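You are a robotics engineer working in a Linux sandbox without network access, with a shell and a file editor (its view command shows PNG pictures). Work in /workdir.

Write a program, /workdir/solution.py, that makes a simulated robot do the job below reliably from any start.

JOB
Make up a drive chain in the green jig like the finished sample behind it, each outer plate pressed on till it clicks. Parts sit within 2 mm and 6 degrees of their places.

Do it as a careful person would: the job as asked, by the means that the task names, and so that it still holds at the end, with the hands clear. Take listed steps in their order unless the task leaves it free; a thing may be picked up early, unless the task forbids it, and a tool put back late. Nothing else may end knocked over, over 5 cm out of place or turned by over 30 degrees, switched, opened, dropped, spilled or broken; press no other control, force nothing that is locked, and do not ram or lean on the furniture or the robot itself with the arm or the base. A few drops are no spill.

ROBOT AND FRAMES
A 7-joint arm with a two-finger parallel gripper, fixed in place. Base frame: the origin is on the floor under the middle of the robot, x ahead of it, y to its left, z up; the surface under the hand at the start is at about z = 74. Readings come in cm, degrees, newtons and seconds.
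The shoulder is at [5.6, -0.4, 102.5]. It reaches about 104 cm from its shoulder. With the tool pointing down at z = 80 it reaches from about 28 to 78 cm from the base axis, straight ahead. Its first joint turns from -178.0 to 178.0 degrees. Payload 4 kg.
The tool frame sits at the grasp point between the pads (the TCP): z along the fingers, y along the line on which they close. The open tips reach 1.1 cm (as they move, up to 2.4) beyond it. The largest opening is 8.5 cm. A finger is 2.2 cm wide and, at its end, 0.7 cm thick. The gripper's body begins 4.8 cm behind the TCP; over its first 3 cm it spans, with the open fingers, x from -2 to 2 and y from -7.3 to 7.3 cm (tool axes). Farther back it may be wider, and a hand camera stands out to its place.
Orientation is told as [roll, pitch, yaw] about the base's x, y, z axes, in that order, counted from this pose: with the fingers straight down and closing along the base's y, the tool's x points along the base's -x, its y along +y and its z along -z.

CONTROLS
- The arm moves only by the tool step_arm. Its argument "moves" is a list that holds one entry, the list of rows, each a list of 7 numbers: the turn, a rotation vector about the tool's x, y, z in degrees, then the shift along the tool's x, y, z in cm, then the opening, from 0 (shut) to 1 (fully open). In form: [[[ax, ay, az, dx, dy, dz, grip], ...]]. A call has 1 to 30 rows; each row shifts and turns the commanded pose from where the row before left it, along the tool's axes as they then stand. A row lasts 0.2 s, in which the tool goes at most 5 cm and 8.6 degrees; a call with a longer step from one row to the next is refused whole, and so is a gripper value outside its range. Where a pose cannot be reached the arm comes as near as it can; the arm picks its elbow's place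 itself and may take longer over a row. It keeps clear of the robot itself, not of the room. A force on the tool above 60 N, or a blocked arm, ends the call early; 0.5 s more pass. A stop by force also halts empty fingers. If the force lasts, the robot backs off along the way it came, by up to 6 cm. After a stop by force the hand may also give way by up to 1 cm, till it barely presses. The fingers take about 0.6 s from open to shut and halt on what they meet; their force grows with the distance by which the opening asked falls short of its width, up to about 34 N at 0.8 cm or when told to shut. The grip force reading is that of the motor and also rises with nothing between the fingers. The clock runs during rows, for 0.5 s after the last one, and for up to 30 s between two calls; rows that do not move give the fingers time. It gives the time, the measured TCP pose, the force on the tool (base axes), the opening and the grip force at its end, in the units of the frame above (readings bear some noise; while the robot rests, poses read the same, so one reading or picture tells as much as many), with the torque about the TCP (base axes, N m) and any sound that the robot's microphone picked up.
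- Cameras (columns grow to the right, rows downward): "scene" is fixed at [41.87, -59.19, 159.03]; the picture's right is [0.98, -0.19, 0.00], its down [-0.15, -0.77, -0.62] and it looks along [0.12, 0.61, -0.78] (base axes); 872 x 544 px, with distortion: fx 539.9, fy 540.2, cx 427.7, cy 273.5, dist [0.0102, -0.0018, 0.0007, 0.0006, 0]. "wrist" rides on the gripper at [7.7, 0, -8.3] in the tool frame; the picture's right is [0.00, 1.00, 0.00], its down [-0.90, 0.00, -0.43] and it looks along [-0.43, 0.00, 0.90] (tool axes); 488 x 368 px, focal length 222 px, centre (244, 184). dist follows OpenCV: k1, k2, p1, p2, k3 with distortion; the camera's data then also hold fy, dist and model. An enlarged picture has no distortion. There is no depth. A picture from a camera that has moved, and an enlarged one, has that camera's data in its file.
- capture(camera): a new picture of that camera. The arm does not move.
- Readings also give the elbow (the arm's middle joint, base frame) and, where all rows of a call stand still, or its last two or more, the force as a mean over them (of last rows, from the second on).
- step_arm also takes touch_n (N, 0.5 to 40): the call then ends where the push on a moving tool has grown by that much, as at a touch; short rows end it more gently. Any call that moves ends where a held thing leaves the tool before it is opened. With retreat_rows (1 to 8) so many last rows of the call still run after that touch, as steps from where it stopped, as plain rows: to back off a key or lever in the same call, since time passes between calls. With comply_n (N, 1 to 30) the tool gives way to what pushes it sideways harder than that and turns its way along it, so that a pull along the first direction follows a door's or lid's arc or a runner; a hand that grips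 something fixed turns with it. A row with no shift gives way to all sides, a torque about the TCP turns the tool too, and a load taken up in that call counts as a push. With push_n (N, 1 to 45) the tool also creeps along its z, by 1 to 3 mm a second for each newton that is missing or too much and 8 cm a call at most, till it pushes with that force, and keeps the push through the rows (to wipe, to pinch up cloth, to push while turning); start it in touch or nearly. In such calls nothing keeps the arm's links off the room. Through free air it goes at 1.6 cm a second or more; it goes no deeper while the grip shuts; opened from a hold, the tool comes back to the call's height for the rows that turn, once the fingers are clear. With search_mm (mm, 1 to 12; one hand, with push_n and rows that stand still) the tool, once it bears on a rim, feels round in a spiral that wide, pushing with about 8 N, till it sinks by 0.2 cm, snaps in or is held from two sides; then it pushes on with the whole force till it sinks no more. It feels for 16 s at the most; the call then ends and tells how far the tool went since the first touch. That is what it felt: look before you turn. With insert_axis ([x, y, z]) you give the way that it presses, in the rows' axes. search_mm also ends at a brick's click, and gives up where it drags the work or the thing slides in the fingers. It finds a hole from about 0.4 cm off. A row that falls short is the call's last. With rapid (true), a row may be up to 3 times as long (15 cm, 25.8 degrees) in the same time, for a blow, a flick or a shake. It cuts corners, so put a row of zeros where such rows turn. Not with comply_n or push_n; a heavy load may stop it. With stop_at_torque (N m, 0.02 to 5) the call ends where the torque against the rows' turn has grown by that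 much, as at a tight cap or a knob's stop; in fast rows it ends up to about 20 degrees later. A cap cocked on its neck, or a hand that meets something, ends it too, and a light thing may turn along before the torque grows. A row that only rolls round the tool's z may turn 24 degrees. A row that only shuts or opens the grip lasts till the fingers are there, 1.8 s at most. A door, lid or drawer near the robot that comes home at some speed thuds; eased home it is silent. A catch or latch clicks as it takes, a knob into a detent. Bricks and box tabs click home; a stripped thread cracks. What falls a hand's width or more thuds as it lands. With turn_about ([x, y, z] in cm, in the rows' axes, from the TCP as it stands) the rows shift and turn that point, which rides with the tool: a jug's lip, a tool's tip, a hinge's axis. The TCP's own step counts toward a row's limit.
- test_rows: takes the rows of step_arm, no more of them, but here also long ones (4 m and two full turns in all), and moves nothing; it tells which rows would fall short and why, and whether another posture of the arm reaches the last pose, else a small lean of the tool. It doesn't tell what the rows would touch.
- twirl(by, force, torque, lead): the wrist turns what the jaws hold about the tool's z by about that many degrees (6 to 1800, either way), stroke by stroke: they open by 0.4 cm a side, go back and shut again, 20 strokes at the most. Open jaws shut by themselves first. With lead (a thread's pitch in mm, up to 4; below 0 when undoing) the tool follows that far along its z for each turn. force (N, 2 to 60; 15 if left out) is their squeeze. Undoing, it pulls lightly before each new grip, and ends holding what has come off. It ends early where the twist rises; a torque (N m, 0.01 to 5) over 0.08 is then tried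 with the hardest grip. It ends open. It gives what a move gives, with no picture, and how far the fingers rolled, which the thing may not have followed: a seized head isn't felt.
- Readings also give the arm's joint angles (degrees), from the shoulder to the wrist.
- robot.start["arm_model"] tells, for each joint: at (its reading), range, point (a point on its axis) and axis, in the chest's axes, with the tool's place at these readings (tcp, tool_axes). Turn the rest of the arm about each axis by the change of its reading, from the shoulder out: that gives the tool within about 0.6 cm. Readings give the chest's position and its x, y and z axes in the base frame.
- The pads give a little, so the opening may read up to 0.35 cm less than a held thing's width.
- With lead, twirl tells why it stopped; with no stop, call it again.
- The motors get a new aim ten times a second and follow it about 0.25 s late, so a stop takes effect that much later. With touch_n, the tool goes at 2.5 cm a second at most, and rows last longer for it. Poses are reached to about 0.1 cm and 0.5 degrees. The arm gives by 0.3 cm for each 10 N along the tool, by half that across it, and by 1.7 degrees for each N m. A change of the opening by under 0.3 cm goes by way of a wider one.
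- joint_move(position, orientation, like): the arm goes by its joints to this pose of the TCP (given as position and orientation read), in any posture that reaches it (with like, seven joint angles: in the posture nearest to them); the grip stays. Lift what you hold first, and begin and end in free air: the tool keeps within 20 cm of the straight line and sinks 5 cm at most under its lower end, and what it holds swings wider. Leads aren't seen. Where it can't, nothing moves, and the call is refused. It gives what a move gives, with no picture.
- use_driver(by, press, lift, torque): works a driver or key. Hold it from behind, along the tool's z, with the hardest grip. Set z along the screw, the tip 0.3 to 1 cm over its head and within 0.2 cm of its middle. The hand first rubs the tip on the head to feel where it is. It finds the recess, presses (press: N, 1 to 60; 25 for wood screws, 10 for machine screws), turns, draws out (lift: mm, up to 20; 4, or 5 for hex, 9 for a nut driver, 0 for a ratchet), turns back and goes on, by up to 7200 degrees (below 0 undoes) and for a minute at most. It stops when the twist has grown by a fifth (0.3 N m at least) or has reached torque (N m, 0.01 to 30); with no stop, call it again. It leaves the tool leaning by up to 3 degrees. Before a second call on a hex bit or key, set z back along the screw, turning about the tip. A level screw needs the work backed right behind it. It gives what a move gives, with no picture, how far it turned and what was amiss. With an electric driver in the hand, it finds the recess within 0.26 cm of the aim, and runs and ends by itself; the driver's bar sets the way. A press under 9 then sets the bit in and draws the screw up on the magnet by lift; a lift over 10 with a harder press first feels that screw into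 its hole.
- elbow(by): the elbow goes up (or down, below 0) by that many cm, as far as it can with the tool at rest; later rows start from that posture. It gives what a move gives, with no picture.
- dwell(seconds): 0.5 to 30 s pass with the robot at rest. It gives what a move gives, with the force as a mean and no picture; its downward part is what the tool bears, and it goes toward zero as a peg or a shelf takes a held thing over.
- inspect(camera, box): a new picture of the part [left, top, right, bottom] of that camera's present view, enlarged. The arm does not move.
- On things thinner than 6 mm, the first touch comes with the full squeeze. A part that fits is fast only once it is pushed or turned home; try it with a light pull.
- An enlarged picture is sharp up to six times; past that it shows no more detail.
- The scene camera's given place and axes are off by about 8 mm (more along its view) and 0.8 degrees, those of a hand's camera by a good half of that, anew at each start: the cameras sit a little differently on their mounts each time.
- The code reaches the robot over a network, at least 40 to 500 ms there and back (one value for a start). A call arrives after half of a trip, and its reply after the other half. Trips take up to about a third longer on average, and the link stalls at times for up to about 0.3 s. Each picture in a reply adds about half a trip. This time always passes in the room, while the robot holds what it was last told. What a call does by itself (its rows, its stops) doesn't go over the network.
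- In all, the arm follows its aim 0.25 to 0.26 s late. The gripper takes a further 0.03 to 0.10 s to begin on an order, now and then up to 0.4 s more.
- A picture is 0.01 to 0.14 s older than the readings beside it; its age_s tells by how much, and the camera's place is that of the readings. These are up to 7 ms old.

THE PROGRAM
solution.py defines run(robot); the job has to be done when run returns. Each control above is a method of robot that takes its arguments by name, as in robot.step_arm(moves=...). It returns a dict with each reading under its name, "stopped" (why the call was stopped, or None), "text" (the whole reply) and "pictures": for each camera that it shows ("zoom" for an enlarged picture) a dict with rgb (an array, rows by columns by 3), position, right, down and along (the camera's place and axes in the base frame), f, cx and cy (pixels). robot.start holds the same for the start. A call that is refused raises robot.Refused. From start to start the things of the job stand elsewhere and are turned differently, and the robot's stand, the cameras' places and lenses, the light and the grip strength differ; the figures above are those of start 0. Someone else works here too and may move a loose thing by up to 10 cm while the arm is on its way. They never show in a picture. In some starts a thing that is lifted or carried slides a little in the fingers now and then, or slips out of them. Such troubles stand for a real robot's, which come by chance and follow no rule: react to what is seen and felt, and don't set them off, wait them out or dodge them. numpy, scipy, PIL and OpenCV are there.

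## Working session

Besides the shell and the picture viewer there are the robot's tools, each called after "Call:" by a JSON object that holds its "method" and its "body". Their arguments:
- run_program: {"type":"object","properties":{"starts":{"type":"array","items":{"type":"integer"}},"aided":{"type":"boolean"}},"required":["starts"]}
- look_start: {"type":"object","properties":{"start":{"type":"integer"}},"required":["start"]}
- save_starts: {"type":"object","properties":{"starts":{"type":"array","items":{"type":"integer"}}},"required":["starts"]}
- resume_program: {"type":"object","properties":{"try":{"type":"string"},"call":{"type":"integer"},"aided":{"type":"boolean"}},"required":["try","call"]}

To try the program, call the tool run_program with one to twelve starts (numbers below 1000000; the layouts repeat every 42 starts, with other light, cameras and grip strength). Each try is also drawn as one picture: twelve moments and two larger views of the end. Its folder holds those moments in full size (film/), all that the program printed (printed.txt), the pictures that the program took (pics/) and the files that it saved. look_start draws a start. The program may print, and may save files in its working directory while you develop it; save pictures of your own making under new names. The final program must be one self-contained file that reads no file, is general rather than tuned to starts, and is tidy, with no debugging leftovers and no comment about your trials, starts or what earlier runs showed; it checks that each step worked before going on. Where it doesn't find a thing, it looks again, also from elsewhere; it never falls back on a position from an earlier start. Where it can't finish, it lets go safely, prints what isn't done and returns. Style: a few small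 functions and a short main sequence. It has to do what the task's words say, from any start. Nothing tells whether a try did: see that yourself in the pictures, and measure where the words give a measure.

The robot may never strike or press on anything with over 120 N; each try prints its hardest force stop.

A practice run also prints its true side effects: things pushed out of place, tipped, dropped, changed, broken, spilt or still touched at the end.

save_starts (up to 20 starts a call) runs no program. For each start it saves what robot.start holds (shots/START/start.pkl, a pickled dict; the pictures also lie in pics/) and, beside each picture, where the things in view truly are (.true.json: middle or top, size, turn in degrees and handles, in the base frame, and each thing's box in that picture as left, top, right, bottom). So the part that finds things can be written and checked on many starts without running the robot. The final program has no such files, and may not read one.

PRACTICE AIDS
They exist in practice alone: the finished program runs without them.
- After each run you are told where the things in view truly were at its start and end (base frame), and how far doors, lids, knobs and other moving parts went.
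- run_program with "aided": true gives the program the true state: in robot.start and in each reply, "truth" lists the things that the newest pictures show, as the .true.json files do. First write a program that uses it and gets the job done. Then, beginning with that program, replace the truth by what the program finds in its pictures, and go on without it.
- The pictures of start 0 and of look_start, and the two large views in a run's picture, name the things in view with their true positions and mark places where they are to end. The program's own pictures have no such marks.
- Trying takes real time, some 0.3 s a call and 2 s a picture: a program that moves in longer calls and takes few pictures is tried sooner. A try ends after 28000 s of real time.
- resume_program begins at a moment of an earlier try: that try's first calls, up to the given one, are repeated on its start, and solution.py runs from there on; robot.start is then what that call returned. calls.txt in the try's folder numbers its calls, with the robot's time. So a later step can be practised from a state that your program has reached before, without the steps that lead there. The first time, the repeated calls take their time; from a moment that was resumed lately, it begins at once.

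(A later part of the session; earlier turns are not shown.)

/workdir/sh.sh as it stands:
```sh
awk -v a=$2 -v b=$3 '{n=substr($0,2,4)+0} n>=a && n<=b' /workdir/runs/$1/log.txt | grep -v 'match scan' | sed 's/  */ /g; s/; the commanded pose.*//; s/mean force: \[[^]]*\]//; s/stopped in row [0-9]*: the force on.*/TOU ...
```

Call:
{"method": "run_program", "body": {"starts": [47,33,8], "aided": true}}

```text
start 47: the program ran to its end; ended at 1877 s after 1502 calls; force stops 2, the hardest at 60 N; side effects: none; picture: runs/020_start47/film.png
truly, at the start (base frame, cm): pin link middle [58.8, 44.2, 75.1], turned -27.0 degrees; pin link middle [75.3, 17.5, 75.1], turned 4.0 degrees; pin link middle [48.0, 30.3, 75.1], turned 96.0 degrees; pin link middle [74.8, 34.5, 75.1], turned -37.0 degrees; pin link middle [55.7, 30.7, 75.1], turned -11.0 degrees; roller link middle [76.1, 3.0, 74.7], turned -18.0 degrees; roller link middle [51.0, 14.4, 74.7], turned 58.0 degrees; roller link middle [77.0, -15.3, 74.7], turned -84.0 degrees; roller link middle [51.2, 21.1, 74.7], turned 60.0 degrees; roller link middle [57.8, -21.7, 74.7], turned -23.0 degrees; roller link middle [42.0, -7.4, 74.7], turned -94.0 degrees; outer plate middle [59.5, 25.2, 75.3], turned -90.0 degrees; outer plate middle [59.5, 18.6, 75.3], turned -90.0 degrees; outer plate middle [59.5, 12.0, 75.3], turned -90.0 degrees; outer plate middle [59.5, 5.4, 75.3], turned -90.0 degrees; outer plate middle [59.5, -1.2, 75.3], turned -90.0 degrees
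truly, at the end (base frame, cm): pin link middle [58.8, 44.2, 75.1], turned -27.0 degrees; pin link middle [75.3, 17.5, 75.1], turned 4.0 degrees; pin link middle [48.0, 30.3, 75.1], turned 96.0 degrees; pin link middle [74.8, 34.5, 75.1], turned -37.0 degrees; pin link middle [55.7, 30.7, 75.1], turned -11.0 degrees; roller link middle [76.1, 3.0, 74.7], turned -18.0 degrees; roller link middle [51.0, 14.4, 74.7], turned 58.0 degrees; roller link middle [77.0, -15.3, 74.7], turned -84.0 degrees; roller link middle [51.2, 21.1, 74.7], turned 60.0 degrees; roller link middle [57.8, -21.7, 74.7], turned -23.0 degrees; roller link middle [42.0, -7.4, 74.7], turned -94.0 degrees; outer plate middle [59.5, 25.2, 75.3], turned -90.0 degrees; outer plate middle [49.6, -2.1, 74.1], turned -90.0 degrees; outer plate middle [59.5, 12.0, 75.3], turned -90.0 degrees; outer plate middle [59.5, 5.4, 75.3], turned -90.0 degrees; outer plate middle [59.5, -1.2, 75.3], turned -90.0 degrees
{'base0': '++++++++', 'light0': '++R++++e', 'heavy0': '++++++++', 'regrip0': '++++++++', 'lobe0': '++++++++', 'wait0': '++++++++', 'late0': '++++++++', 'narrow0': '+++ee+++', 'base1': '++++', 'light1': '+++R', 'heavy1': '++++', 'regrip1': 'R+++', 'lobe1': '+++R', 'wait1': '++++', 'late1': '++++', 'narrow1': '++++'}

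start 33: the program ran to its end; ended at 2146 s after 1585 calls; force stops 0; side effects: none; picture: runs/020_start33/film.png
truly, at the start (base frame, cm): pin link middle [36.7, 43.9, 75.1], turned 169.0 degrees; pin link middle [46.6, 28.7, 75.1], turned 107.0 degrees; pin link middle [56.8, 54.7, 75.1], turned 128.0 degrees; pin link middle [43.7, 58.5, 75.1], turned -123.0 degrees; pin link middle [40.6, 34.8, 75.1], turned -39.0 degrees; roller link middle [50.3, 5.8, 74.7], turned -83.0 degrees; roller link middle [85.1, 16.4, 74.7], turned 12.0 degrees; roller link middle [73.2, 24.3, 74.7], turned -68.0 degrees; roller link middle [49.9, -4.1, 74.7], turned 74.0 degrees; roller link middle [43.4, 19.3, 74.7], turned 146.0 degrees; roller link middle [67.7, 9.6, 74.7], turned 114.0 degrees; outer plate middle [58.5, 39.8, 75.3], turned -99.0 degrees; outer plate middle [57.5, 33.2, 75.3], turned -99.0 degrees; outer plate middle [56.5, 26.7, 75.3], turned -99.0 degrees; outer plate middle [55.5, 20.2, 75.3], turned -99.0 degrees; outer plate middle [54.4, 13.7, 75.3], turned -99.0 degrees
truly, at the end (base frame, cm): pin link middle [36.7, 43.9, 75.1], turned 169.0 degrees; pin link middle [46.6, 28.7, 75.1], turned 107.0 degrees; pin link middle [56.8, 54.7, 75.1], turned 128.0 degrees; pin link middle [43.7, 58.5, 75.1], turned -123.0 degrees; pin link middle [40.6, 34.8, 75.1], turned -39.0 degrees; roller link middle [85.1, 16.4, 74.7], turned 12.0 degrees; roller link middle [73.2, 24.3, 74.7], turned -68.0 degrees; roller link middle [43.4, 19.3, 74.7], turned 146.0 degrees; roller link middle [67.7, 9.6, 74.7], turned 114.0 degrees; outer plate middle [58.5, 39.8, 75.3], turned -99.0 degrees; outer plate middle [49.4, 50.5, 74.1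], turned -80.0 degrees; outer plate middle [56.5, 26.7, 75.3], turned -99.0 degrees; outer plate middle [55.5, 20.2, 75.3], turned -99.0 degrees; outer plate middle [54.4, 13.7, 75.3], turned -99.0 degrees; plate rail middle [56.5, 26.7, 74.6], turned -99.0 degrees
{'base0': '++++++++', 'light0': '++++++++', 'heavy0': '+++++++e', 'regrip0': 'R+R++R+e', 'lobe0': '++e+++ee', 'wait0': '+++++++e', 'late0': '++++++++', 'narrow0': '+eee+++e', 'base1': 'RRRR', 'light1': '++RR', 'heavy1': '+R+R', 'regrip1': '+RR+', 'lobe1': 'R+RR', 'wait1': 'RRe+', 'late1': '+R+e', 'narrow1': '++Re'}

start 8: the program ran to its end; ended at 2041 s after 1519 calls; force stops 0; side effects: none; picture: runs/020_start8/film.png
truly, at the start (base frame, cm): pin link middle [79.4, 22.9, 75.1], turned -123.0 degrees; pin link middle [56.5, 23.4, 75.1], turned -64.0 degrees; pin link middle [62.2, 32.1, 75.1], turned 129.0 degrees; pin link middle [56.9, 42.6, 75.1], turned 124.0 degrees; pin link middle [72.2, 35.0, 75.1], turned -117.0 degrees; roller link middle [61.3, -19.0, 74.7], turned 0.0 degrees; roller link middle [76.7, -6.6, 74.7], turned -139.0 degrees; roller link middle [82.5, -16.9, 74.7], turned 138.0 degrees; roller link middle [89.7, -15.8, 74.7], turned -91.0 degrees; roller link middle [74.6, 7.9, 74.7], turned -158.0 degrees; roller link middle [54.4, -25.5, 74.7], turned 9.0 degrees; outer plate middle [59.8, 16.3, 75.3], turned -95.0 degrees; outer plate middle [59.3, 9.7, 75.3], turned -95.0 degrees; outer plate middle [58.7, 3.1, 75.3], turned -95.0 degrees; outer plate middle [58.2, -3.5, 75.3], turned -95.0 degrees; outer plate middle [57.6, -10.0, 75.3], turned -95.0 degrees
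truly, at the end (base frame, cm): pin link middle [79.4, 22.9, 75.1], turned -123.0 degrees; pin link middle [56.5, 23.4, 75.1], turned -64.0 degrees; pin link middle [62.2, 32.1, 75.1], turned 129.0 degrees; pin link middle [56.9, 42.6, 75.1], turned 124.0 degrees; pin link middle [72.2, 35.0, 75.1], turned -117.0 degrees; roller link middle [61.3, -19.0, 74.7], turned 0.0 degrees; roller link middle [76.7, -6.6, 74.7], turned -139.0 degrees; roller link middle [82.5, -16.9, 74.7], turned 138.0 degrees; roller link middle [89.7, -15.8, 74.7], turned -91.0 degrees; roller link middle [74.6, 7.9, 74.7], turned -158.0 degrees; roller link middle [54.4, -25.5, 74.7], turned 9.0 degrees; outer plate middle [59.8, 16.3, 75.3], turned -95.0 degrees; outer plate middle [62.5, 24.9, 74.1], turned -78.0 degrees; outer plate middle [58.7, 3.1, 75.3], turned -95.0 degrees; outer plate middle [58.2, -3.5, 75.3], turned -95.0 degrees; outer plate middle [57.6, -10.0, 75.3], turned -95.0 degrees
{'base0': 'R+++++e+', 'light0': '+++++++R', 'heavy0': '+++++++e', 'regrip0': 'e+++++++', 'lobe0': '+++++R++', 'wait0': '++++++++', 'late0': '+++e++e+', 'narrow0': '++++e+++', 'base1': '++++', 'light1': '+++e', 'heavy1': '++++', 'regrip1': '++R+', 'lobe1': '++++', 'wait1': '++R+', 'late1': '+R++', 'narrow1': '++R+'}
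```

```bash
cd /workdir; grep -h 'NOTE drag' runs/020*/log.txt | sed 's/.*NOTE drag //; s/  */ /g' | cut -c1-110 | awk 'NR%2'; grep -n -B3 -A3 'above 60\|60 N\|over 60' runs/020_start47/log.txt | cut -c1-200 | head -24; grep -B4 -A2 '60 N' runs/018_start47/log.txt | cut -c1-220
```

```text
[ 0.88 0.32 12.93] err [-0.3 -0.16 -5.9 ] [-0.7, -2.1, 8.3] [1.7, -3.3, 10.6]
[ -1.26 0.01 -12.16] err [0.42 0.12 2.69] [-2.1, -2.0, 8.6] [-1.4, 5.3, 10.5]
[ 0.64 0.4 16.41] err [-0.24 -0.15 -4.82] [-0.1, -1.6, 7.0] [1.9, -2.4, 10.7]
[ 0.12 0.43 23.33] err [ -0.23 -0.3 -19.43] [-1.0, -0.5, 6.5] [0.9, -1.6, 12.2]
[ -1.43 0.1 -20.97] err [0.48 0.09 6.69] [-0.7, -0.9, 6.7] [-1.5, 4.5, 10.5]
[ -0.28 -1.29 -10.46] err [0.1 0.38 2.35] [-0.8, -1.7, 5.7] [-4.1, -0.2, 11.1]
[ 0.83 -0.09 21.14] err [-0.34 -0.02 -4.55] [-2.9, -2.0, 7.3] [-0.4, -2.2, 10.4]
[-1.56 0.08 -9.47] err [0.52 0.01 3.86] [-1.9, -1.9, 6.6] [-1.0, 4.9, 11.3]
[-1.5 -0.2 -6.63] err [0.41 0.15 2.2 ] [-2.0, -0.7, 6.2] [-2.3, 3.7, 9.8]
[ -0.18 -0.99 -10.59] err [-0.12 0.22 3.86] [-1.8, -0.9, 9.1] [3.9, -1.7, 14.5]
[ 0.43 -0.27 -0.01] err [-0.05 0.19 -0.19] [-5.4, 0.2, 11.3] [-1.8, 5.3, 17.0]
[ 0.94 1.09 -5.63] err [-0.27 -0.35 1.73] [-2.6, -0.2, 10.1] [-7.0, 5.0, 19.4]
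[ 0.69 0.43 16.48] err [-0.35 -0.06 -5.98] [-2.8, 0.7, 8.3] [3.6, -2.1, 9.6]
[ 0.15 0.18 15.79] err [ -0.06 0.02 -11.54] [-2.1, -1.1, 7.1] [1.0, -0.6, 12.9]
[ 0.9 -0.21 4.77] err [-0.35 0.06 -0.97] [-1.4, -1.7, 9.3] [0.6, -3.5, 11.9]
[ -0.24 -1.61 -11.2 ] err [0.12 0.58 2.46] [-1.8, -1.5, 6.6] [-6.4, -0.9, 13.6]
[ -0.25 -0.99 -17.18] err [0.1 0.33 3.81] [-3.3, -1.0, 7.0] [-4.7, -1.0, 12.4]
1146-[1075 1337.8]    . 1 {'comply_n': 25} [49.4, -1.62, 77.91] F [0.5, -0.1, 0.2] w 4.4 j7 -2/0/8 
1147-[1076 1340.4]    . 10 {'touch_n': 2} [49.52, -1.55, 76.21] F [-0.8, -0.8, 0.9] w 4.4 j7 -2/1/8 stopped in row 10: the force on the tool changed by as much as was asked; the commanded pose now lie
1148-[1077 1341.7]    . 1  [49.57, -1.65, 76.11] F [-9.2, 0.3, 34.3] w 4.66 j7 -2/0/8 
1149:[1078 1342.7]    . 1  [49.69, -1.58, 76.33] F [-1.8, -0.6, 3.7] w 3.42 j7 -2/0/8 mean force: [-8.92, 0.38, 36.47]|stops so far: 1, the hardest at 60 N|stopped in row 1: the force on the tool pass
1150:[1079 1343.8]    . 3  [49.69, -1.63, 77.18] F [0.0, 0.0, 0.4] w 3.42 j7 -2/0/8 stops so far: 1, the hardest at 60 N
1151:[1080 1344.6]    . 1  [49.63, -1.64, 78.22] F [-0.3, 0.0, -0.9] w 3.42 j7 -2/0/8 stops so far: 1, the hardest at 60 N
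1152:[1081 1347.2]    . 10  [49.63, -1.64, 78.19] F [-0.5, 0.4, -0.2] w 3.42 j7 -2/0/8 mean force: [-0.09, -0.04, -0.01]|stops so far: 1, the hardest at 60 N
1153-[1081 1347.2] NOTE flat heavy 1 z 76.21 76.33 F 34.3 [-1.8, -0.6, 3.7] w 3.42 3.42 3.42 g 25.8
1154:[1082 1349.5]    . 7 {'touch_n': 2} [49.57, -1.52, 76.32] F [0.3, 0.7, 1.1] w 3.42 j7 -2/0/8 stops so far: 1, the hardest at 60 N|stopped in row 7: the force on the tool changed by as much as was
1155:[1083 1350.4]    . 1  [49.57, -1.52, 76.32] F [-0.5, 1.1, 0.1] w 4.38 j7 -2/0/8 mean force: [-0.25, 0.0, 0.32]|stops so far: 1, the hardest at 60 N
1156:[1084 1351.6]    . 3  [49.41, -1.56, 83.48] F [-0.1, 0.3, -0.2] w 4.38 j7 -2/0/8 stops so far: 1, the hardest at 60 N
1157:[1085 1352.3]    . 1  [49.42, -1.54, 83.42] F [0.3, 0.8, 0.7] w 4.38 j7 -2/0/8 mean force: [0.37, -0.08, -0.01]|stops so far: 1, the hardest at 60 N
1158-[1086 1352.3]   match  outer plate 0.98 off [-0.05 -0.05  0.   -0.12  0.    0.  ] at [ 49.4   -1.53  74.   -85.49] TRUE d[-0.1   0.03 -0.02] yaw -85.0 tilt 0 z [74.0, 74.2]
1159:[1087 1353.7]    . 2  [49.44, -1.45, 78.02] F [-0.5, 0.0, 0.3] w 4.38 j7 -1/1/7 stops so far: 1, the hardest at 60 N
1160:[1088 1354.5]    . 1 {'comply_n': 25} [49.36, -1.52, 78.05] F [0.3, 0.1, 0.0] w 4.38 j7 -2/0/8 stops so far: 1, the hardest at 60 N
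1161:[1089 1357.4]    . 11 {'touch_n': 2} [49.33, -1.43, 76.18] F [0.0, -0.1, -0.6] w 4.38 j7 -2/0/7 stops so far: 1, the hardest at 60 N|stopped in row 11: the force on the tool changed by as much as
1162:[1090 1358.7]    . 1  [49.33, -1.45, 76.17] F [-4.5, 0.2, 17.3] w 4.44 j7 -2/0/7 stops so far: 1, the hardest at 60 N
1163:[1091 1359.8]    . 1  [49.4, -1.49, 76.3] F [-4.1, -1.2, 19.4] w 3.55 j7 -2/1/7 mean force: [-4.38, -0.34, 19.15]|stops so far: 1, the hardest at 60 N
1164:[1092 1360.6]    . 1  [49.4, -1.49, 76.3] F [-5.3, 0.9, 23.0] w 3.55 j7 -2/1/7 stops so far: 1, the hardest at 60 N
1165:[1093 1362.4]    . 1  [49.38, -1.49, 76.31] F [-0.2, 0.5, 0.9] w 3.83 j7 -2/1/7 mean force: [-0.09, 0.07, 0.37]|stops so far: 1, the hardest at 60 N
1166:[1094 1363.3]    . 1  [49.39, -1.49, 76.34] F [-0.2, -1.2, 1.2] w 3.48 j7 -2/1/7 mean force: [-0.01, 0.06, 0.55]|stops so far: 1, the hardest at 60 N
1167:[1095 1364.5]    . 3  [49.39, -1.49, 76.34] F [-0.8, -0.6, 1.5] w 3.48 j7 -2/1/7 stops so far: 1, the hardest at 60 N
1168:[1096 1365.2]    . 1  [49.28, -1.55, 77.18] F [0.1, 0.2, 0.6] w 3.48 j7 -2/1/7 stops so far: 1, the hardest at 60 N
1169:[1097 1367.8]    . 10  [49.28, -1.51, 77.21] F [0.3, 0.0, 0.0] w 3.48 j7 -2/1/7 mean force: [0.05, 0.05, -0.01]|stops so far: 1, the hardest at 60 N
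[1001 1494.4]    . 1 {'comply_n': 25} [56.29, -2.31, 79.08] F [-0.8, 0.1, -0.3] w 3.43 j7 14/27/16 
[1002 1496.2]    . 6 {'touch_n': 6} [56.37, -2.35, 76.43] F [-0.4, 0.0, -0.7] w 3.43 j7 13/26/17 
[1003 1497.5]    . 5 {'touch_n': 2} [56.36, -2.33, 76.32] F [0.4, -0.2, 0.5] w 3.43 j7 13/26/17 stopped in row 4: the force on the tool changed by as much as was asked; the commanded pose now lies on the row's line, as f
[1004 1499.0]    . 1  [56.5, -2.4, 76.21] F [-2.6, 0.1, 15.0] w 3.76 j7 13/25/17 
[1005 1500.1]    . 1  [56.68, -2.74, 76.63] F [0.5, 0.2, 0.9] w 0.0 j7 12/26/17 mean force: [-3.59, -0.4, 18.58]|stops so far: 1, the hardest at 60 N|stopped in row 1: the force on the tool passed its limit at 60 N (the 
[1006 1501.1]    . 1  [56.62, -2.68, 76.65] F [0.0, -0.3, 0.6] w 1.0 j7 12/26/17 mean force: [0.15, 0.11, 0.83]|stops so far: 1, the hardest at 60 N
[1007 1502.2]    . 3  [56.65, -2.71, 79.58] F [-0.2, -1.2, -0.3] w 1.0 j7 13/27/16 stops so far: 1, the hardest at 60 N
[1007 1502.2] NOTE take Mishap the fingers shut beside the outer plate
[1007 1502.2] > hunt outer plate
[1007 1502.2] > scan
[1008 1503.2]    . 2  [56.64, -2.72, 84.43] F [-0.2, -0.5, 0.3] w 1.0 j7 14/29/14 stops so far: 1, the hardest at 60 N
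[1009 1506.4]    . 13  [56.71, -2.79, 98.14] F [-0.2, 0.5, 0.1] w 1.0 j7 0/6/96 stops so far: 1, the hardest at 60 N
[1010 1507.1]    . 1  [56.63, -2.62, 97.98] F [-0.4, -0.2, 0.6] w 1.0 j7 0/6/96 stops so far: 1, the hardest at 60 N
[1011 1508.5]    . 1  [56.63, -2.62, 97.96] F [-0.4, 0.4, -0.3] w 8.53 j7 0/6/96 mean force: [0.19, -0.01, -0.05]|stops so far: 1, the hardest at 60 N
[1017 1508.5]   match scan pin link 0.62 off [-0.49 -0.16  0.   -4.84  0.    0.  ] at [55.85 -2.29 74.   -4.84] TRUE d[13.15  6.59  2.38] yaw -89.0 tilt 0 z [76.4, 78.6]
[1017 1508.5]   match scan outer plate 1.05 off [-0.48 -0.02  0.   -4.65  0.    0.  ] at [55.85 -2.29 74.   -4.65] TRUE d[-0.05 -0.01 -0.02] yaw -5.0 tilt 0 z [74.0, 74.2]
[1019 1508.5] < scan o o 
[1020 1525.1]    . 5  [55.94, -2.27, 84.24] F [0.5, -0.2, -0.1] w 8.53 j7 1/6/96 stops so far: 1, the hardest at 60 N
[1021 1525.9]    . 1  [55.76, -2.29, 84.22] F [-0.2, 0.3, 0.3] w 8.53 j7 1/6/97 stops so far: 1, the hardest at 60 N
[1023 1527.0]    . 1  [55.81, -2.32, 84.58] F [-0.1, -0.5, -0.9] w 8.53 j7 1/6/97 stops so far: 1, the hardest at 60 N
[1024 1533.6]    . 30  [55.74, -2.33, 84.6] F [0.1, 0.3, 0.0] w 8.53 j7 33/66/-104 stops so far: 1, the hardest at 60 N
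[1025 1534.9]    . 4  [55.7, -2.33, 84.59] F [-0.7, 0.3, 0.0] w 8.53 j7 35/72/-132 stops so far: 1, the hardest at 60 N
[1026 1535.7]    . 1  [55.91, -2.35, 84.11] F [1.1, 0.0, -0.3] w 8.53 j7 35/71/-132 stops so far: 1, the hardest at 60 N
[1028 1536.8]    . 1  [55.9, -2.33, 84.44] F [-0.2, -0.3, 0.3] w 8.53 j7 35/72/-132 stops so far: 1, the hardest at 60 N
[1029 1539.8]    . 12  [55.79, -2.22, 84.66] F [-0.4, 0.1, -0.4] w 8.53 j7 28/53/-53 stops so far: 1, the hardest at 60 N
[1030 1540.5]    . 1  [55.91, -2.41, 84.21] F [-0.1, 0.5, -0.4] w 8.53 j7 28/53/-53 stops so far: 1, the hardest at 60 N
[1032 1541.8]    . 1  [55.91, -2.4, 84.46] F [-0.1, 0.6, 0.0] w 8.53 j7 28/53/-53 stops so far: 1, the hardest at 60 N
[1033 1544.8]    . 12  [55.84, -2.26, 84.39] F [-1.0, 0.3, 0.3] w 8.53 j7 16/30/22 stops so far: 1, the hardest at 60 N
[1034 1545.5]    . 1  [55.84, -2.28, 84.09] F [0.6, 0.3, 0.0] w 8.53 j7 16/30/23 stops so far: 1, the hardest at 60 N
[1035 1545.5]   anyhow close outer plate 0.63 tilt 1 jig [ 14.3  -13.18   0.1 ] TRUE d[-0.05 -0.    0.  ] yaw -5.0 tilt 0 z [74.0, 74.2]
[1035 1545.5] > try_fitting outer plate
[1035 1545.5] > choose outer plate
[1035 1545.5] > take outer plate
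[1036 1560.1]    . 1  [55.84, -2.3, 84.44] F [-0.4, 0.0, 0.1] w 8.53 j7 16/30/23 stops so far: 1, the hardest at 60 N
[1037 1560.8]    . 1  [55.82, -2.22, 84.49] F [0.0, -0.2, 0.6] w 8.53 j7 16/31/19 stops so far: 1, the hardest at 60 N
[1038 1561.6]    . 1  [55.91, -2.38, 84.48] F [-0.7, 0.2, 0.3] w 8.53 j7 16/31/19 stops so far: 1, the hardest at 60 N
[1039 1562.7]    . 1  [55.89, -2.38, 84.46] F [0.6, 0.2, 0.7] w 2.45 j7 16/31/19 mean force: [-0.24, 0.3, -0.01]|stops so far: 1, the hardest at 60 N
[1040 1562.7]   match take outer plate 0.99 off [-0.01  0.    0.   -0.17  0.    0.  ] at [ 55.86  -2.3   74.   175.17] TRUE d[-0.06  0.   -0.02] yaw -5.0 tilt 0 z [74.0, 74.2]
[1041 1564.4]    . 2  [55.84, -2.27, 79.09] F [0.4, -0.6, 0.0] w 2.45 j7 15/28/21 stops so far: 1, the hardest at 60 N
[1042 1566.2]    . 6 {'touch_n': 6} [55.88, -2.25, 76.46] F [0.0, -0.7, 0.1] w 2.45 j7 13/26/22 stops so far: 1, the hardest at 60 N
[1043 1567.5]    . 6 {'touch_n': 2} [55.89, -2.29, 76.4] F [0.8, 0.7, 0.0] w 2.45 j7 14/28/24 stops so far: 1, the hardest at 60 N|stopped in row 4: the force on the tool changed by as much as was asked; the commanded po
[1044 1568.2]    . 1  [55.9, -2.32, 76.38] F [-3.9, 0.0, 14.4] w 2.53 j7 14/28/23 stops so far: 1, the hardest at 60 N
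[1045 1569.2]    . 1  [55.98, -2.42, 76.45] F [-2.5, -1.6, 15.9] w 1.52 j7 14/27/24 mean force: [-3.27, -1.16, 15.71]|stops so far: 1, the hardest at 60 N
[1046 1570.2]    . 2  [55.81, -2.17, 76.54] F [-0.6, 0.3, 0.3] w 1.52 j7 14/28/23 stops so far: 1, the hardest at 60 N
[1047 1571.1]    . 1  [55.86, -2.35, 79.14] F [-0.7, 0.6, -0.3] w 1.52 j7 15/29/22 stops so far: 1, the hardest at 60 N
[1047 1571.1] < take cost -18.9 w 1.5 feel True lean 0/0 held [ -0.05   0.     2.38 180.     0.   180.  ]
[1047 1571.1] > seat outer plate outer plate
[1048 1572.0]    . 2  [55.83, -2.19, 84.35] F [0.1, 0.0, 0.1] w 1.52 j7 16/31/19 stops so far: 1, the hardest at 60 N
[1049 1574.8]    . 11  [69.04, 8.09, 84.57] F [0.8, -0.4, 0.3] w 1.52 j7 26/49/-75 stops so far: 1, the hardest at 60 N
[1050 1575.7]    . 1  [68.98, 8.14, 81.71] F [-0.9, -0.5, -0.2] w 1.52 j7 26/48/-74 stops so far: 1, the hardest at 60 N
[1051 1577.5]    . 8 {'touch_n': 4, 'comply_n': 2} [69.0, 8.16, 81.06] F [-0.2, 0.0, 1.7] w 1.52 j7 26/47/-74 stops so far: 1, the hardest at 60 N|stopped in row 7: the force on the tool changed by as much as was asked; 
[1052 1580.5]    . 8 {'push_n': 8, 'search_mm': 3, 'insert_axis': [np.float64(0.0034906514152237317), np.float64(-0.0), np.float64(0.9999939076577903)]} [69.01, 8.02, 80.53] F [0.7, -0.6, 1.1] w 1.52 j7 26/47/-74 mean fo
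[1053 1581.4]    . 1  [69.0, 8.02, 80.51] F [-0.5, 0.3, 0.0] w 2.51 j7 26/47/-74 mean force: [-0.4, -0.02, 0.2]|stops so far: 1, the hardest at 60 N
[1054 1582.6]    . 3  [68.97, 8.09, 83.49] F [-0.9, -0.1, 0.0] w 2.51 j7 26/48/-75 stops so far: 1, the hardest at 60 N
[1054 1582.6] < seat True
[1054 1582.6] < try_fitting True
[1054 1582.6] > fit outer plate
[1054 1582.6] > try_fitting outer plate
[1054 1582.6] > choose outer plate
[1054 1582.6] > take outer plate
[1055 1583.6]    . 1  [68.92, 8.09, 84.53] F [0.1, -0.3, -0.1] w 2.51 j7 26/48/-76 stops so far: 1, the hardest at 60 N
[1056 1588.7]    . 23  [59.68, 25.15, 84.48] F [-0.6, 0.2, 0.9] w 2.51 j7 29/9/70 stops so far: 1, the hardest at 60 N
[1057 1589.5]    . 1  [59.52, 25.22, 84.47] F [-0.2, -0.3, 0.3] w 2.51 j7 30/9/70 stops so far: 1, the hardest at 60 N
[1058 1590.2]    . 1  [59.53, 25.21, 84.47] F [-0.8, 0.6, -0.4] w 2.51 j7 30/9/70 mean force: [0.21, -0.17, 0.14]|stops so far: 1, the hardest at 60 N
[1059 1590.2]   match take outer plate 0.46 off [-0.35 -0.12  0.    1.89  0.    0.  ] at [59.69 24.86 75.2  91.89] TRUE d[-0.09  1.84 -0.02] yaw -88.0 tilt 0 z [75.2, 75.4]
[1059 1590.2] NOTE take Mishap the outer plate is not where it was seen
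[1059 1590.2] > hunt outer plate
[1059 1590.2] > scan
[1060 1591.5]    . 1  [59.53, 25.21, 84.46] F [0.2, -0.4, -0.5] w 2.51 j7 30/9/70 stops so far: 1, the hardest at 60 N
[1061 1593.1]    . 5  [59.77, 25.37, 98.1] F [0.3, -0.1, -0.9] w 2.51 j7 29/9/68 stops so far: 1, the hardest at 60 N
[1062 1593.9]    . 1  [59.41, 25.22, 98.0] F [-0.5, 1.0, -0.7] w 2.51 j7 29/8/68 stops so far: 1, the hardest at 60 N
[1063 1595.0]    . 1  [59.41, 25.23, 98.03] F [-0.2, 0.9, -0.2] w 8.53 j7 29/8/68 mean force: [0.2, 0.08, -0.04]|stops so far: 1, the hardest at 60 N
[1067 1595.0]   match scan pin link 0.45 off [ -0.08   0.14   0.   -87.79   0.     0.  ] at [ 59.63  26.56  74.   -87.79] TRUE d[ 9.37 -6.96  2.38] yaw 89.0 tilt 0 z [76.4, 78.6]
[1067 1595.0]   match scan outer plate 0.70 off [ -0.08   0.25   0.   -87.77   0.     0.  ] at [ 59.62  26.55  74.   -87.77] TRUE d[-0.02  0.15  1.19] yaw -88.0 tilt 0 z [75.2, 75.4]
[1067 1595.0]   match scan outer plate 1.02 off [ -0.07   0.2    0.   -87.93   0.     0.  ] at [ 59.63  26.75  75.2  -87.93] TRUE d[-0.03 -0.05 -0.02] yaw -88.0 tilt 0 z [75.2, 75.4]
[1067 1595.0] < scan o 
[1068 1601.8]    . 5  [59.44, 26.64, 85.41] F [-0.8, 1.1, -0.3] w 8.53 j7 30/8/68 stops so far: 1, the hardest at 60 N
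[1069 1602.6]    . 1  [59.63, 26.72, 85.34] F [-0.3, 0.4, 0.3] w 8.53 j7 30/8/68 stops so far: 1, the hardest at 60 N
[1071 1605.9]    . 12  [59.78, 26.77, 85.23] F [-0.3, 0.7, -0.7] w 8.53 j7 20/-14/146 stops so far: 1, the hardest at 60 N
[1072 1606.8]    . 1  [59.57, 26.77, 85.25] F [0.0, -0.4, 0.1] w 8.53 j7 20/-14/146 stops so far: 1, the hardest at 60 N
[1074 1613.7]    . 30  [59.57, 26.83, 85.32] F [-1.1, 0.0, 0.1] w 8.53 j7 46/44/-62 stops so far: 1, the hardest at 60 N
[1075 1615.1]    . 4  [59.54, 26.78, 85.36] F [-0.2, 0.0, 0.2] w 8.53 j7 49/49/-91 stops so far: 1, the hardest at 60 N
[1076 1615.8]    . 1  [59.61, 26.79, 85.33] F [-0.7, 0.1, 0.4] w 8.53 j7 49/49/-91 stops so far: 1, the hardest at 60 N
[1078 1619.2]    . 12  [59.66, 26.74, 85.22] F [0.4, -0.2, 0.3] w 8.53 j7 40/30/-10 stops so far: 1, the hardest at 60 N
[1079 1620.0]    . 1  [59.62, 26.75, 85.33] F [0.4, -0.4, 0.7] w 8.53 j7 40/30/-10 stops so far: 1, the hardest at 60 N
[1080 1620.0]   anyhow close outer plate 0.57 tilt 2 jig [-14.74  -9.43   1.32] TRUE d[-0.01 -0.04 -0.02] yaw -88.0 tilt 0 z [75.2, 75.4]
[1080 1620.0] > try_fitting outer plate
[1080 1620.0] > choose outer plate
[1080 1620.0] > take outer plate
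[1081 1632.4]    . 12  [59.72, 26.66, 84.46] F [-0.6, 0.4, 0.4] w 8.53 j7 30/8/70 stops so far: 1, the hardest at 60 N
[1082 1633.2]    . 1  [59.55, 26.87, 84.46] F [0.1, 0.1, -0.1] w 8.53 j7 30/8/70 stops so far: 1, the hardest at 60 N
[1083 1634.3]    . 1  [59.6, 26.76, 84.47] F [0.5, 1.0, -0.3] w 2.48 j7 30/8/70 mean force: [0.09, -0.16, 0.19]|stops so far: 1, the hardest at 60 N
[1084 1634.3]   match take outer plate 1.05 off [-0.02 -0.02  0.    0.2   0.    0.  ] at [ 59.6   26.76  75.2  -87.83] TRUE d[-0.   -0.06 -0.02] yaw -88.0 tilt 0 z [75.2, 75.4]
[1085 1635.7]    . 2  [59.61, 26.74, 80.18] F [0.9, 0.3, -0.5] w 2.48 j7 30/7/71 stops so far: 1, the hardest at 60 N
[1086 1636.5]    . 1 {'comply_n': 25} [59.54, 26.84, 79.98] F [0.3, 0.5, -0.4] w 2.48 j7 30/8/70 stops so far: 1, the hardest at 60 N
[1087 1637.2]    . 1 {'comply_n': 25} [59.59, 26.76, 79.98] F [1.1, 0.1, 0.4] w 2.48 j7 30/7/70 stops so far: 1, the hardest at 60 N
[1088 1639.0]    . 6 {'touch_n': 6} [59.59, 26.79, 77.37] F [0.2, -0.6, -0.1] w 2.48 j7 30/7/71 stops so far: 1, the hardest at 60 N
[1089 1640.0]    . 1  [59.6, 26.78, 77.38] F [-0.6, 0.0, -0.6] w 1.57 j7 30/7/71 mean force: [-0.06, -0.34, -0.61]|stops so far: 1, the hardest at 60 N
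[1090 1640.9]    . 2  [59.59, 26.78, 78.25] F [0.6, -0.7, -0.5] w 1.57 j7 30/7/71 stops so far: 1, the hardest at 60 N
[1091 1641.7]    . 1  [59.53, 26.69, 80.79] F [0.8, -1.1, 0.1] w 1.57 j7 30/7/70 stops so far: 1, the hardest at 60 N
[1091 1641.7] < take cost -19.5 w 1.5 feel False lean 0/0 held [ -0.03   0.     2.17 180.     0.   180.  ]
[1091 1641.7] > seat outer plate outer plate
[1092 1642.6]    . 2  [59.58, 26.64, 84.48] F [0.2, -0.1, -0.1] w 1.57 j7 29/6/70 stops so far: 1, the hardest at 60 N
[1093 1647.8]    . 23  [69.05, 4.31, 84.56] F [-0.1, 0.1, -0.4] w 1.57 j7 23/47/-72 stops so far: 1, the hardest at 60 N
[1094 1648.8]    . 2  [68.97, 4.37, 81.43] F [0.2, 0.4, -0.4] w 1.57 j7 22/46/-71 stops so far: 1, the hardest at 60 N
[1095 1650.9]    . 8 {'touch_n': 4, 'comply_n': 2} [69.03, 4.38, 80.47] F [-0.6, -0.5, 0.4] w 1.57 j7 22/46/-71 stops so far: 1, the hardest at 60 N|stopped in row 8: the force on the tool changed by as much as was asked
[1096 1651.8]    . 1  [69.03, 4.38, 80.47] F [0.3, -0.3, -0.1] w 2.52 j7 22/46/-71 mean force: [0.0, 0.14, 0.42]|stops so far: 1, the hardest at 60 N
[1097 1653.1]    . 3  [69.07, 4.41, 83.52] F [-1.2, -1.1, 0.1] w 2.52 j7 22/46/-72 stops so far: 1, the hardest at 60 N
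[1097 1653.1] < seat True
[1097 1653.1] > sits outer plate
[1098 1653.1]   match sits outer plate 1.06 off [-0.12  0.06  0.    0.42  0.    0.  ] at [ 69.09   4.49  78.07 -89.62] TRUE d[-0.09 -0.09  0.12] yaw 90.0 tilt 0 z [78.2, 78.4]
[1098 1653.1] < sits True
[1098 1653.1] > press outer plate
[1099 1654.3]    . 1  [69.06, 4.43, 83.49] F [-0.9, -0.5, 0.2] w 0.8 j7 22/46/-72 mean force: [0.03, 0.13, 0.01]|stops so far: 1, the hardest at 60 N
[1100 1655.1]    . 1  [69.08, 4.35, 81.66] F [-0.2, 0.4, -0.5] w 0.8 j7 22/45/-72 stops so far: 1, the hardest at 60 N
[1101 1657.2]    . 7 {'touch_n': 4, 'comply_n': 2} [69.0, 4.36, 80.77] F [0.3, -0.1, 1.2] w 0.87 j7 22/45/-71 heard: snap|stops so far: 1, the hardest at 60 N|stopped in row 7: the force on the tool changed by as much as
[1102 1658.4]    . 3  [68.99, 4.41, 84.72] F [-0.3, -0.1, -0.8] w 0.81 j7 22/46/-72 stops so far: 1, the hardest at 60 N
[1102 1658.4] < try_fitting True
[1103 1659.8]    . 4  [68.96, 4.27, 94.8] F [-1.2, 0.2, -0.2] w 0.81 j7 21/47/-76 stops so far: 1, the hardest at 60 N
[1104 1660.5]    . 1  [68.98, 4.59, 94.64] F [-0.2, -0.1, 0.2] w 0.81 j7 21/47/-77 stops so far: 1, the hardest at 60 N
[1104 1660.5] real seconds 2589 cpu 481
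```

```bash
cd /workdir; sh sh.sh 018_start1 818 823 150 | grep -v '> '; sh sh.sh 018_start47 664 670 150 | grep -v '> '; grep -h 'anyhow' runs/018_start1/log.txt | awk '{n=substr($0,2,4)+0} n>823' | sed 's/  */ /g' | awk '$8>0.17 || $7>0.17' | cut -c1-150 | head; ls runs/018_start1/pics | tail -3; ls runs/018_start1/pics | awk -F_ '$1>=817 && $1<=835' | grep png
```

```text
[ 818 1411.8] . 3 [57.16, 0.26, 84.48] F [0.6, -0.2, 0.5] w 8.52 j7 0/0/-1 
[ 819 1412.7] . 1 [57.24, 0.34, 84.49] F [-0.5, 0.2, -0.2] w 8.52 j7 0/0/-1 
[ 820 1414.0] . 1 [57.23, 0.36, 84.59] F [0.5, 0.4, -0.4] w 4.18 j7 0/0/-1 
[ 821 1415.1] . 2 [58.67, 0.32, 79.38] F [0.8, 0.0, 0.3] w 4.18 j7 0/0/0 
[ 822 1417.0] . 5 {'touch_n': 6} [59.24, 0.32, 77.63] F [0.4, -0.7, 0.9] w 4.18 j7 0/0/0 TOUCH
[ 823 1418.0] . 1 [58.27, 0.28, 80.48] F [0.0, -0.2, -0.3] w 4.18 j7 0/0/0 
[ 823 1418.0] NOTE take Mishap the fingers met something on their way to the outer plate

[ 664 942.8] . 7 [55.63, 1.15, 84.42] F [0.4, 0.1, 0.3] w 8.51 j7 11/16/-40 
[ 665 943.6] . 1 [55.62, 1.14, 84.42] F [0.1, 1.1, -0.4] w 8.51 j7 12/18/-39 
[ 666 944.7] . 1 [55.69, 1.08, 84.42] F [1.7, 0.5, 0.8] w 2.37 j7 12/18/-40 
[ 667 945.7] . 2 [55.63, 0.93, 78.98] F [0.1, 0.0, -0.5] w 2.37 j7 11/16/-37 
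[ 668 946.5] . 1 {'comply_n': 25} [55.66, 1.13, 79.0] F [-0.5, 1.0, -1.0] w 2.37 j7 11/16/-38 
[ 669 948.6] . 6 {'touch_n': 6} [55.68, 1.07, 76.76] F [0.3, -0.3, 0.2] w 2.37 j7 11/15/-37 TOUCH
[ 670 949.5] . 2 [55.56, 1.09, 79.68] F [0.0, 0.5, 0.4] w 2.37 j7 11/16/-38 
[ 670 949.5] NOTE take Mishap the fingers met something on their way to the outer plate

[ 843 1451.0] anyhow cell outer plate 0.17 tilt 86 jig [ 6.51 -3.96 0.7 ] TRUE d[0.14 0. 0.1 ] yaw -91.0 tilt 106 z [74.0, 75.6]
[ 843 1451.0] anyhow cell outer plate 0.14 tilt 87 jig [ 6.06 -3.98 0.8 ] TRUE d[ 0.15 -0.45 0. ] yaw -91.0 tilt 106 z [74.0, 75.6]
[ 843 1451.0] anyhow cell outer plate 0.00 tilt 0 jig [ 6.72 -8.08 1.2 ] TRUE d[ 4.26 0.21 -0.4 ] yaw -91.0 tilt 106 z [74.0, 75.6]
[ 843 1451.0] anyhow cell outer plate 0.17 tilt 86 jig [ 6.51 -3.96 0.7 ] TRUE d[0.13 0. 0.1 ] yaw -91.0 tilt 106 z [74.0, 75.6]
[ 843 1451.0] anyhow cell outer plate 0.15 tilt 88 jig [ 6.47 -4.02 1.67] TRUE d[ 0.2 -0.04 -0.87] yaw -91.0 tilt 106 z [74.0, 75.6]
[ 843 1451.0] anyhow cell outer plate 0.18 tilt 78 jig [11.63 -2.79 2.28] TRUE d[-1.03 5.13 -1.48] yaw -91.0 tilt 106 z [74.0, 75.6]
[ 843 1451.0] anyhow cell outer plate 0.00 tilt 0 jig [ 3.72 -8.08 1.2 ] TRUE d[ 4.26 -2.79 -0.4 ] yaw -91.0 tilt 106 z [74.0, 75.6]
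[ 843 1451.0] anyhow cell outer plate 0.09 tilt 36 jig [ 3.73 -2.56 0.4 ] TRUE d[-1.27 -2.78 0.4 ] yaw -91.0 tilt 106 z [74.0, 75.6]
[ 843 1451.0] anyhow cell outer plate 0.14 tilt 88 jig [ 6.11 -4.04 2.03] TRUE d[ 0.21 -0.4 -1.23] yaw -91.0 tilt 106 z [74.0, 75.6]
[ 843 1451.0] anyhow cell outer plate 0.00 tilt 0 jig [ 9.72 -8.08 1.2 ] TRUE d[ 4.26 3.21 -0.4 ] yaw -91.0 tilt 106 z [74.0, 75.6]
997_zoom.png
999_zoom.json
999_zoom.png
819_wrist.png
820_zoom.png
824_wrist.png
825_zoom.png
829_wrist.png
830_zoom.png
831_zoom.png
832_zoom.png
833_zoom.png
```

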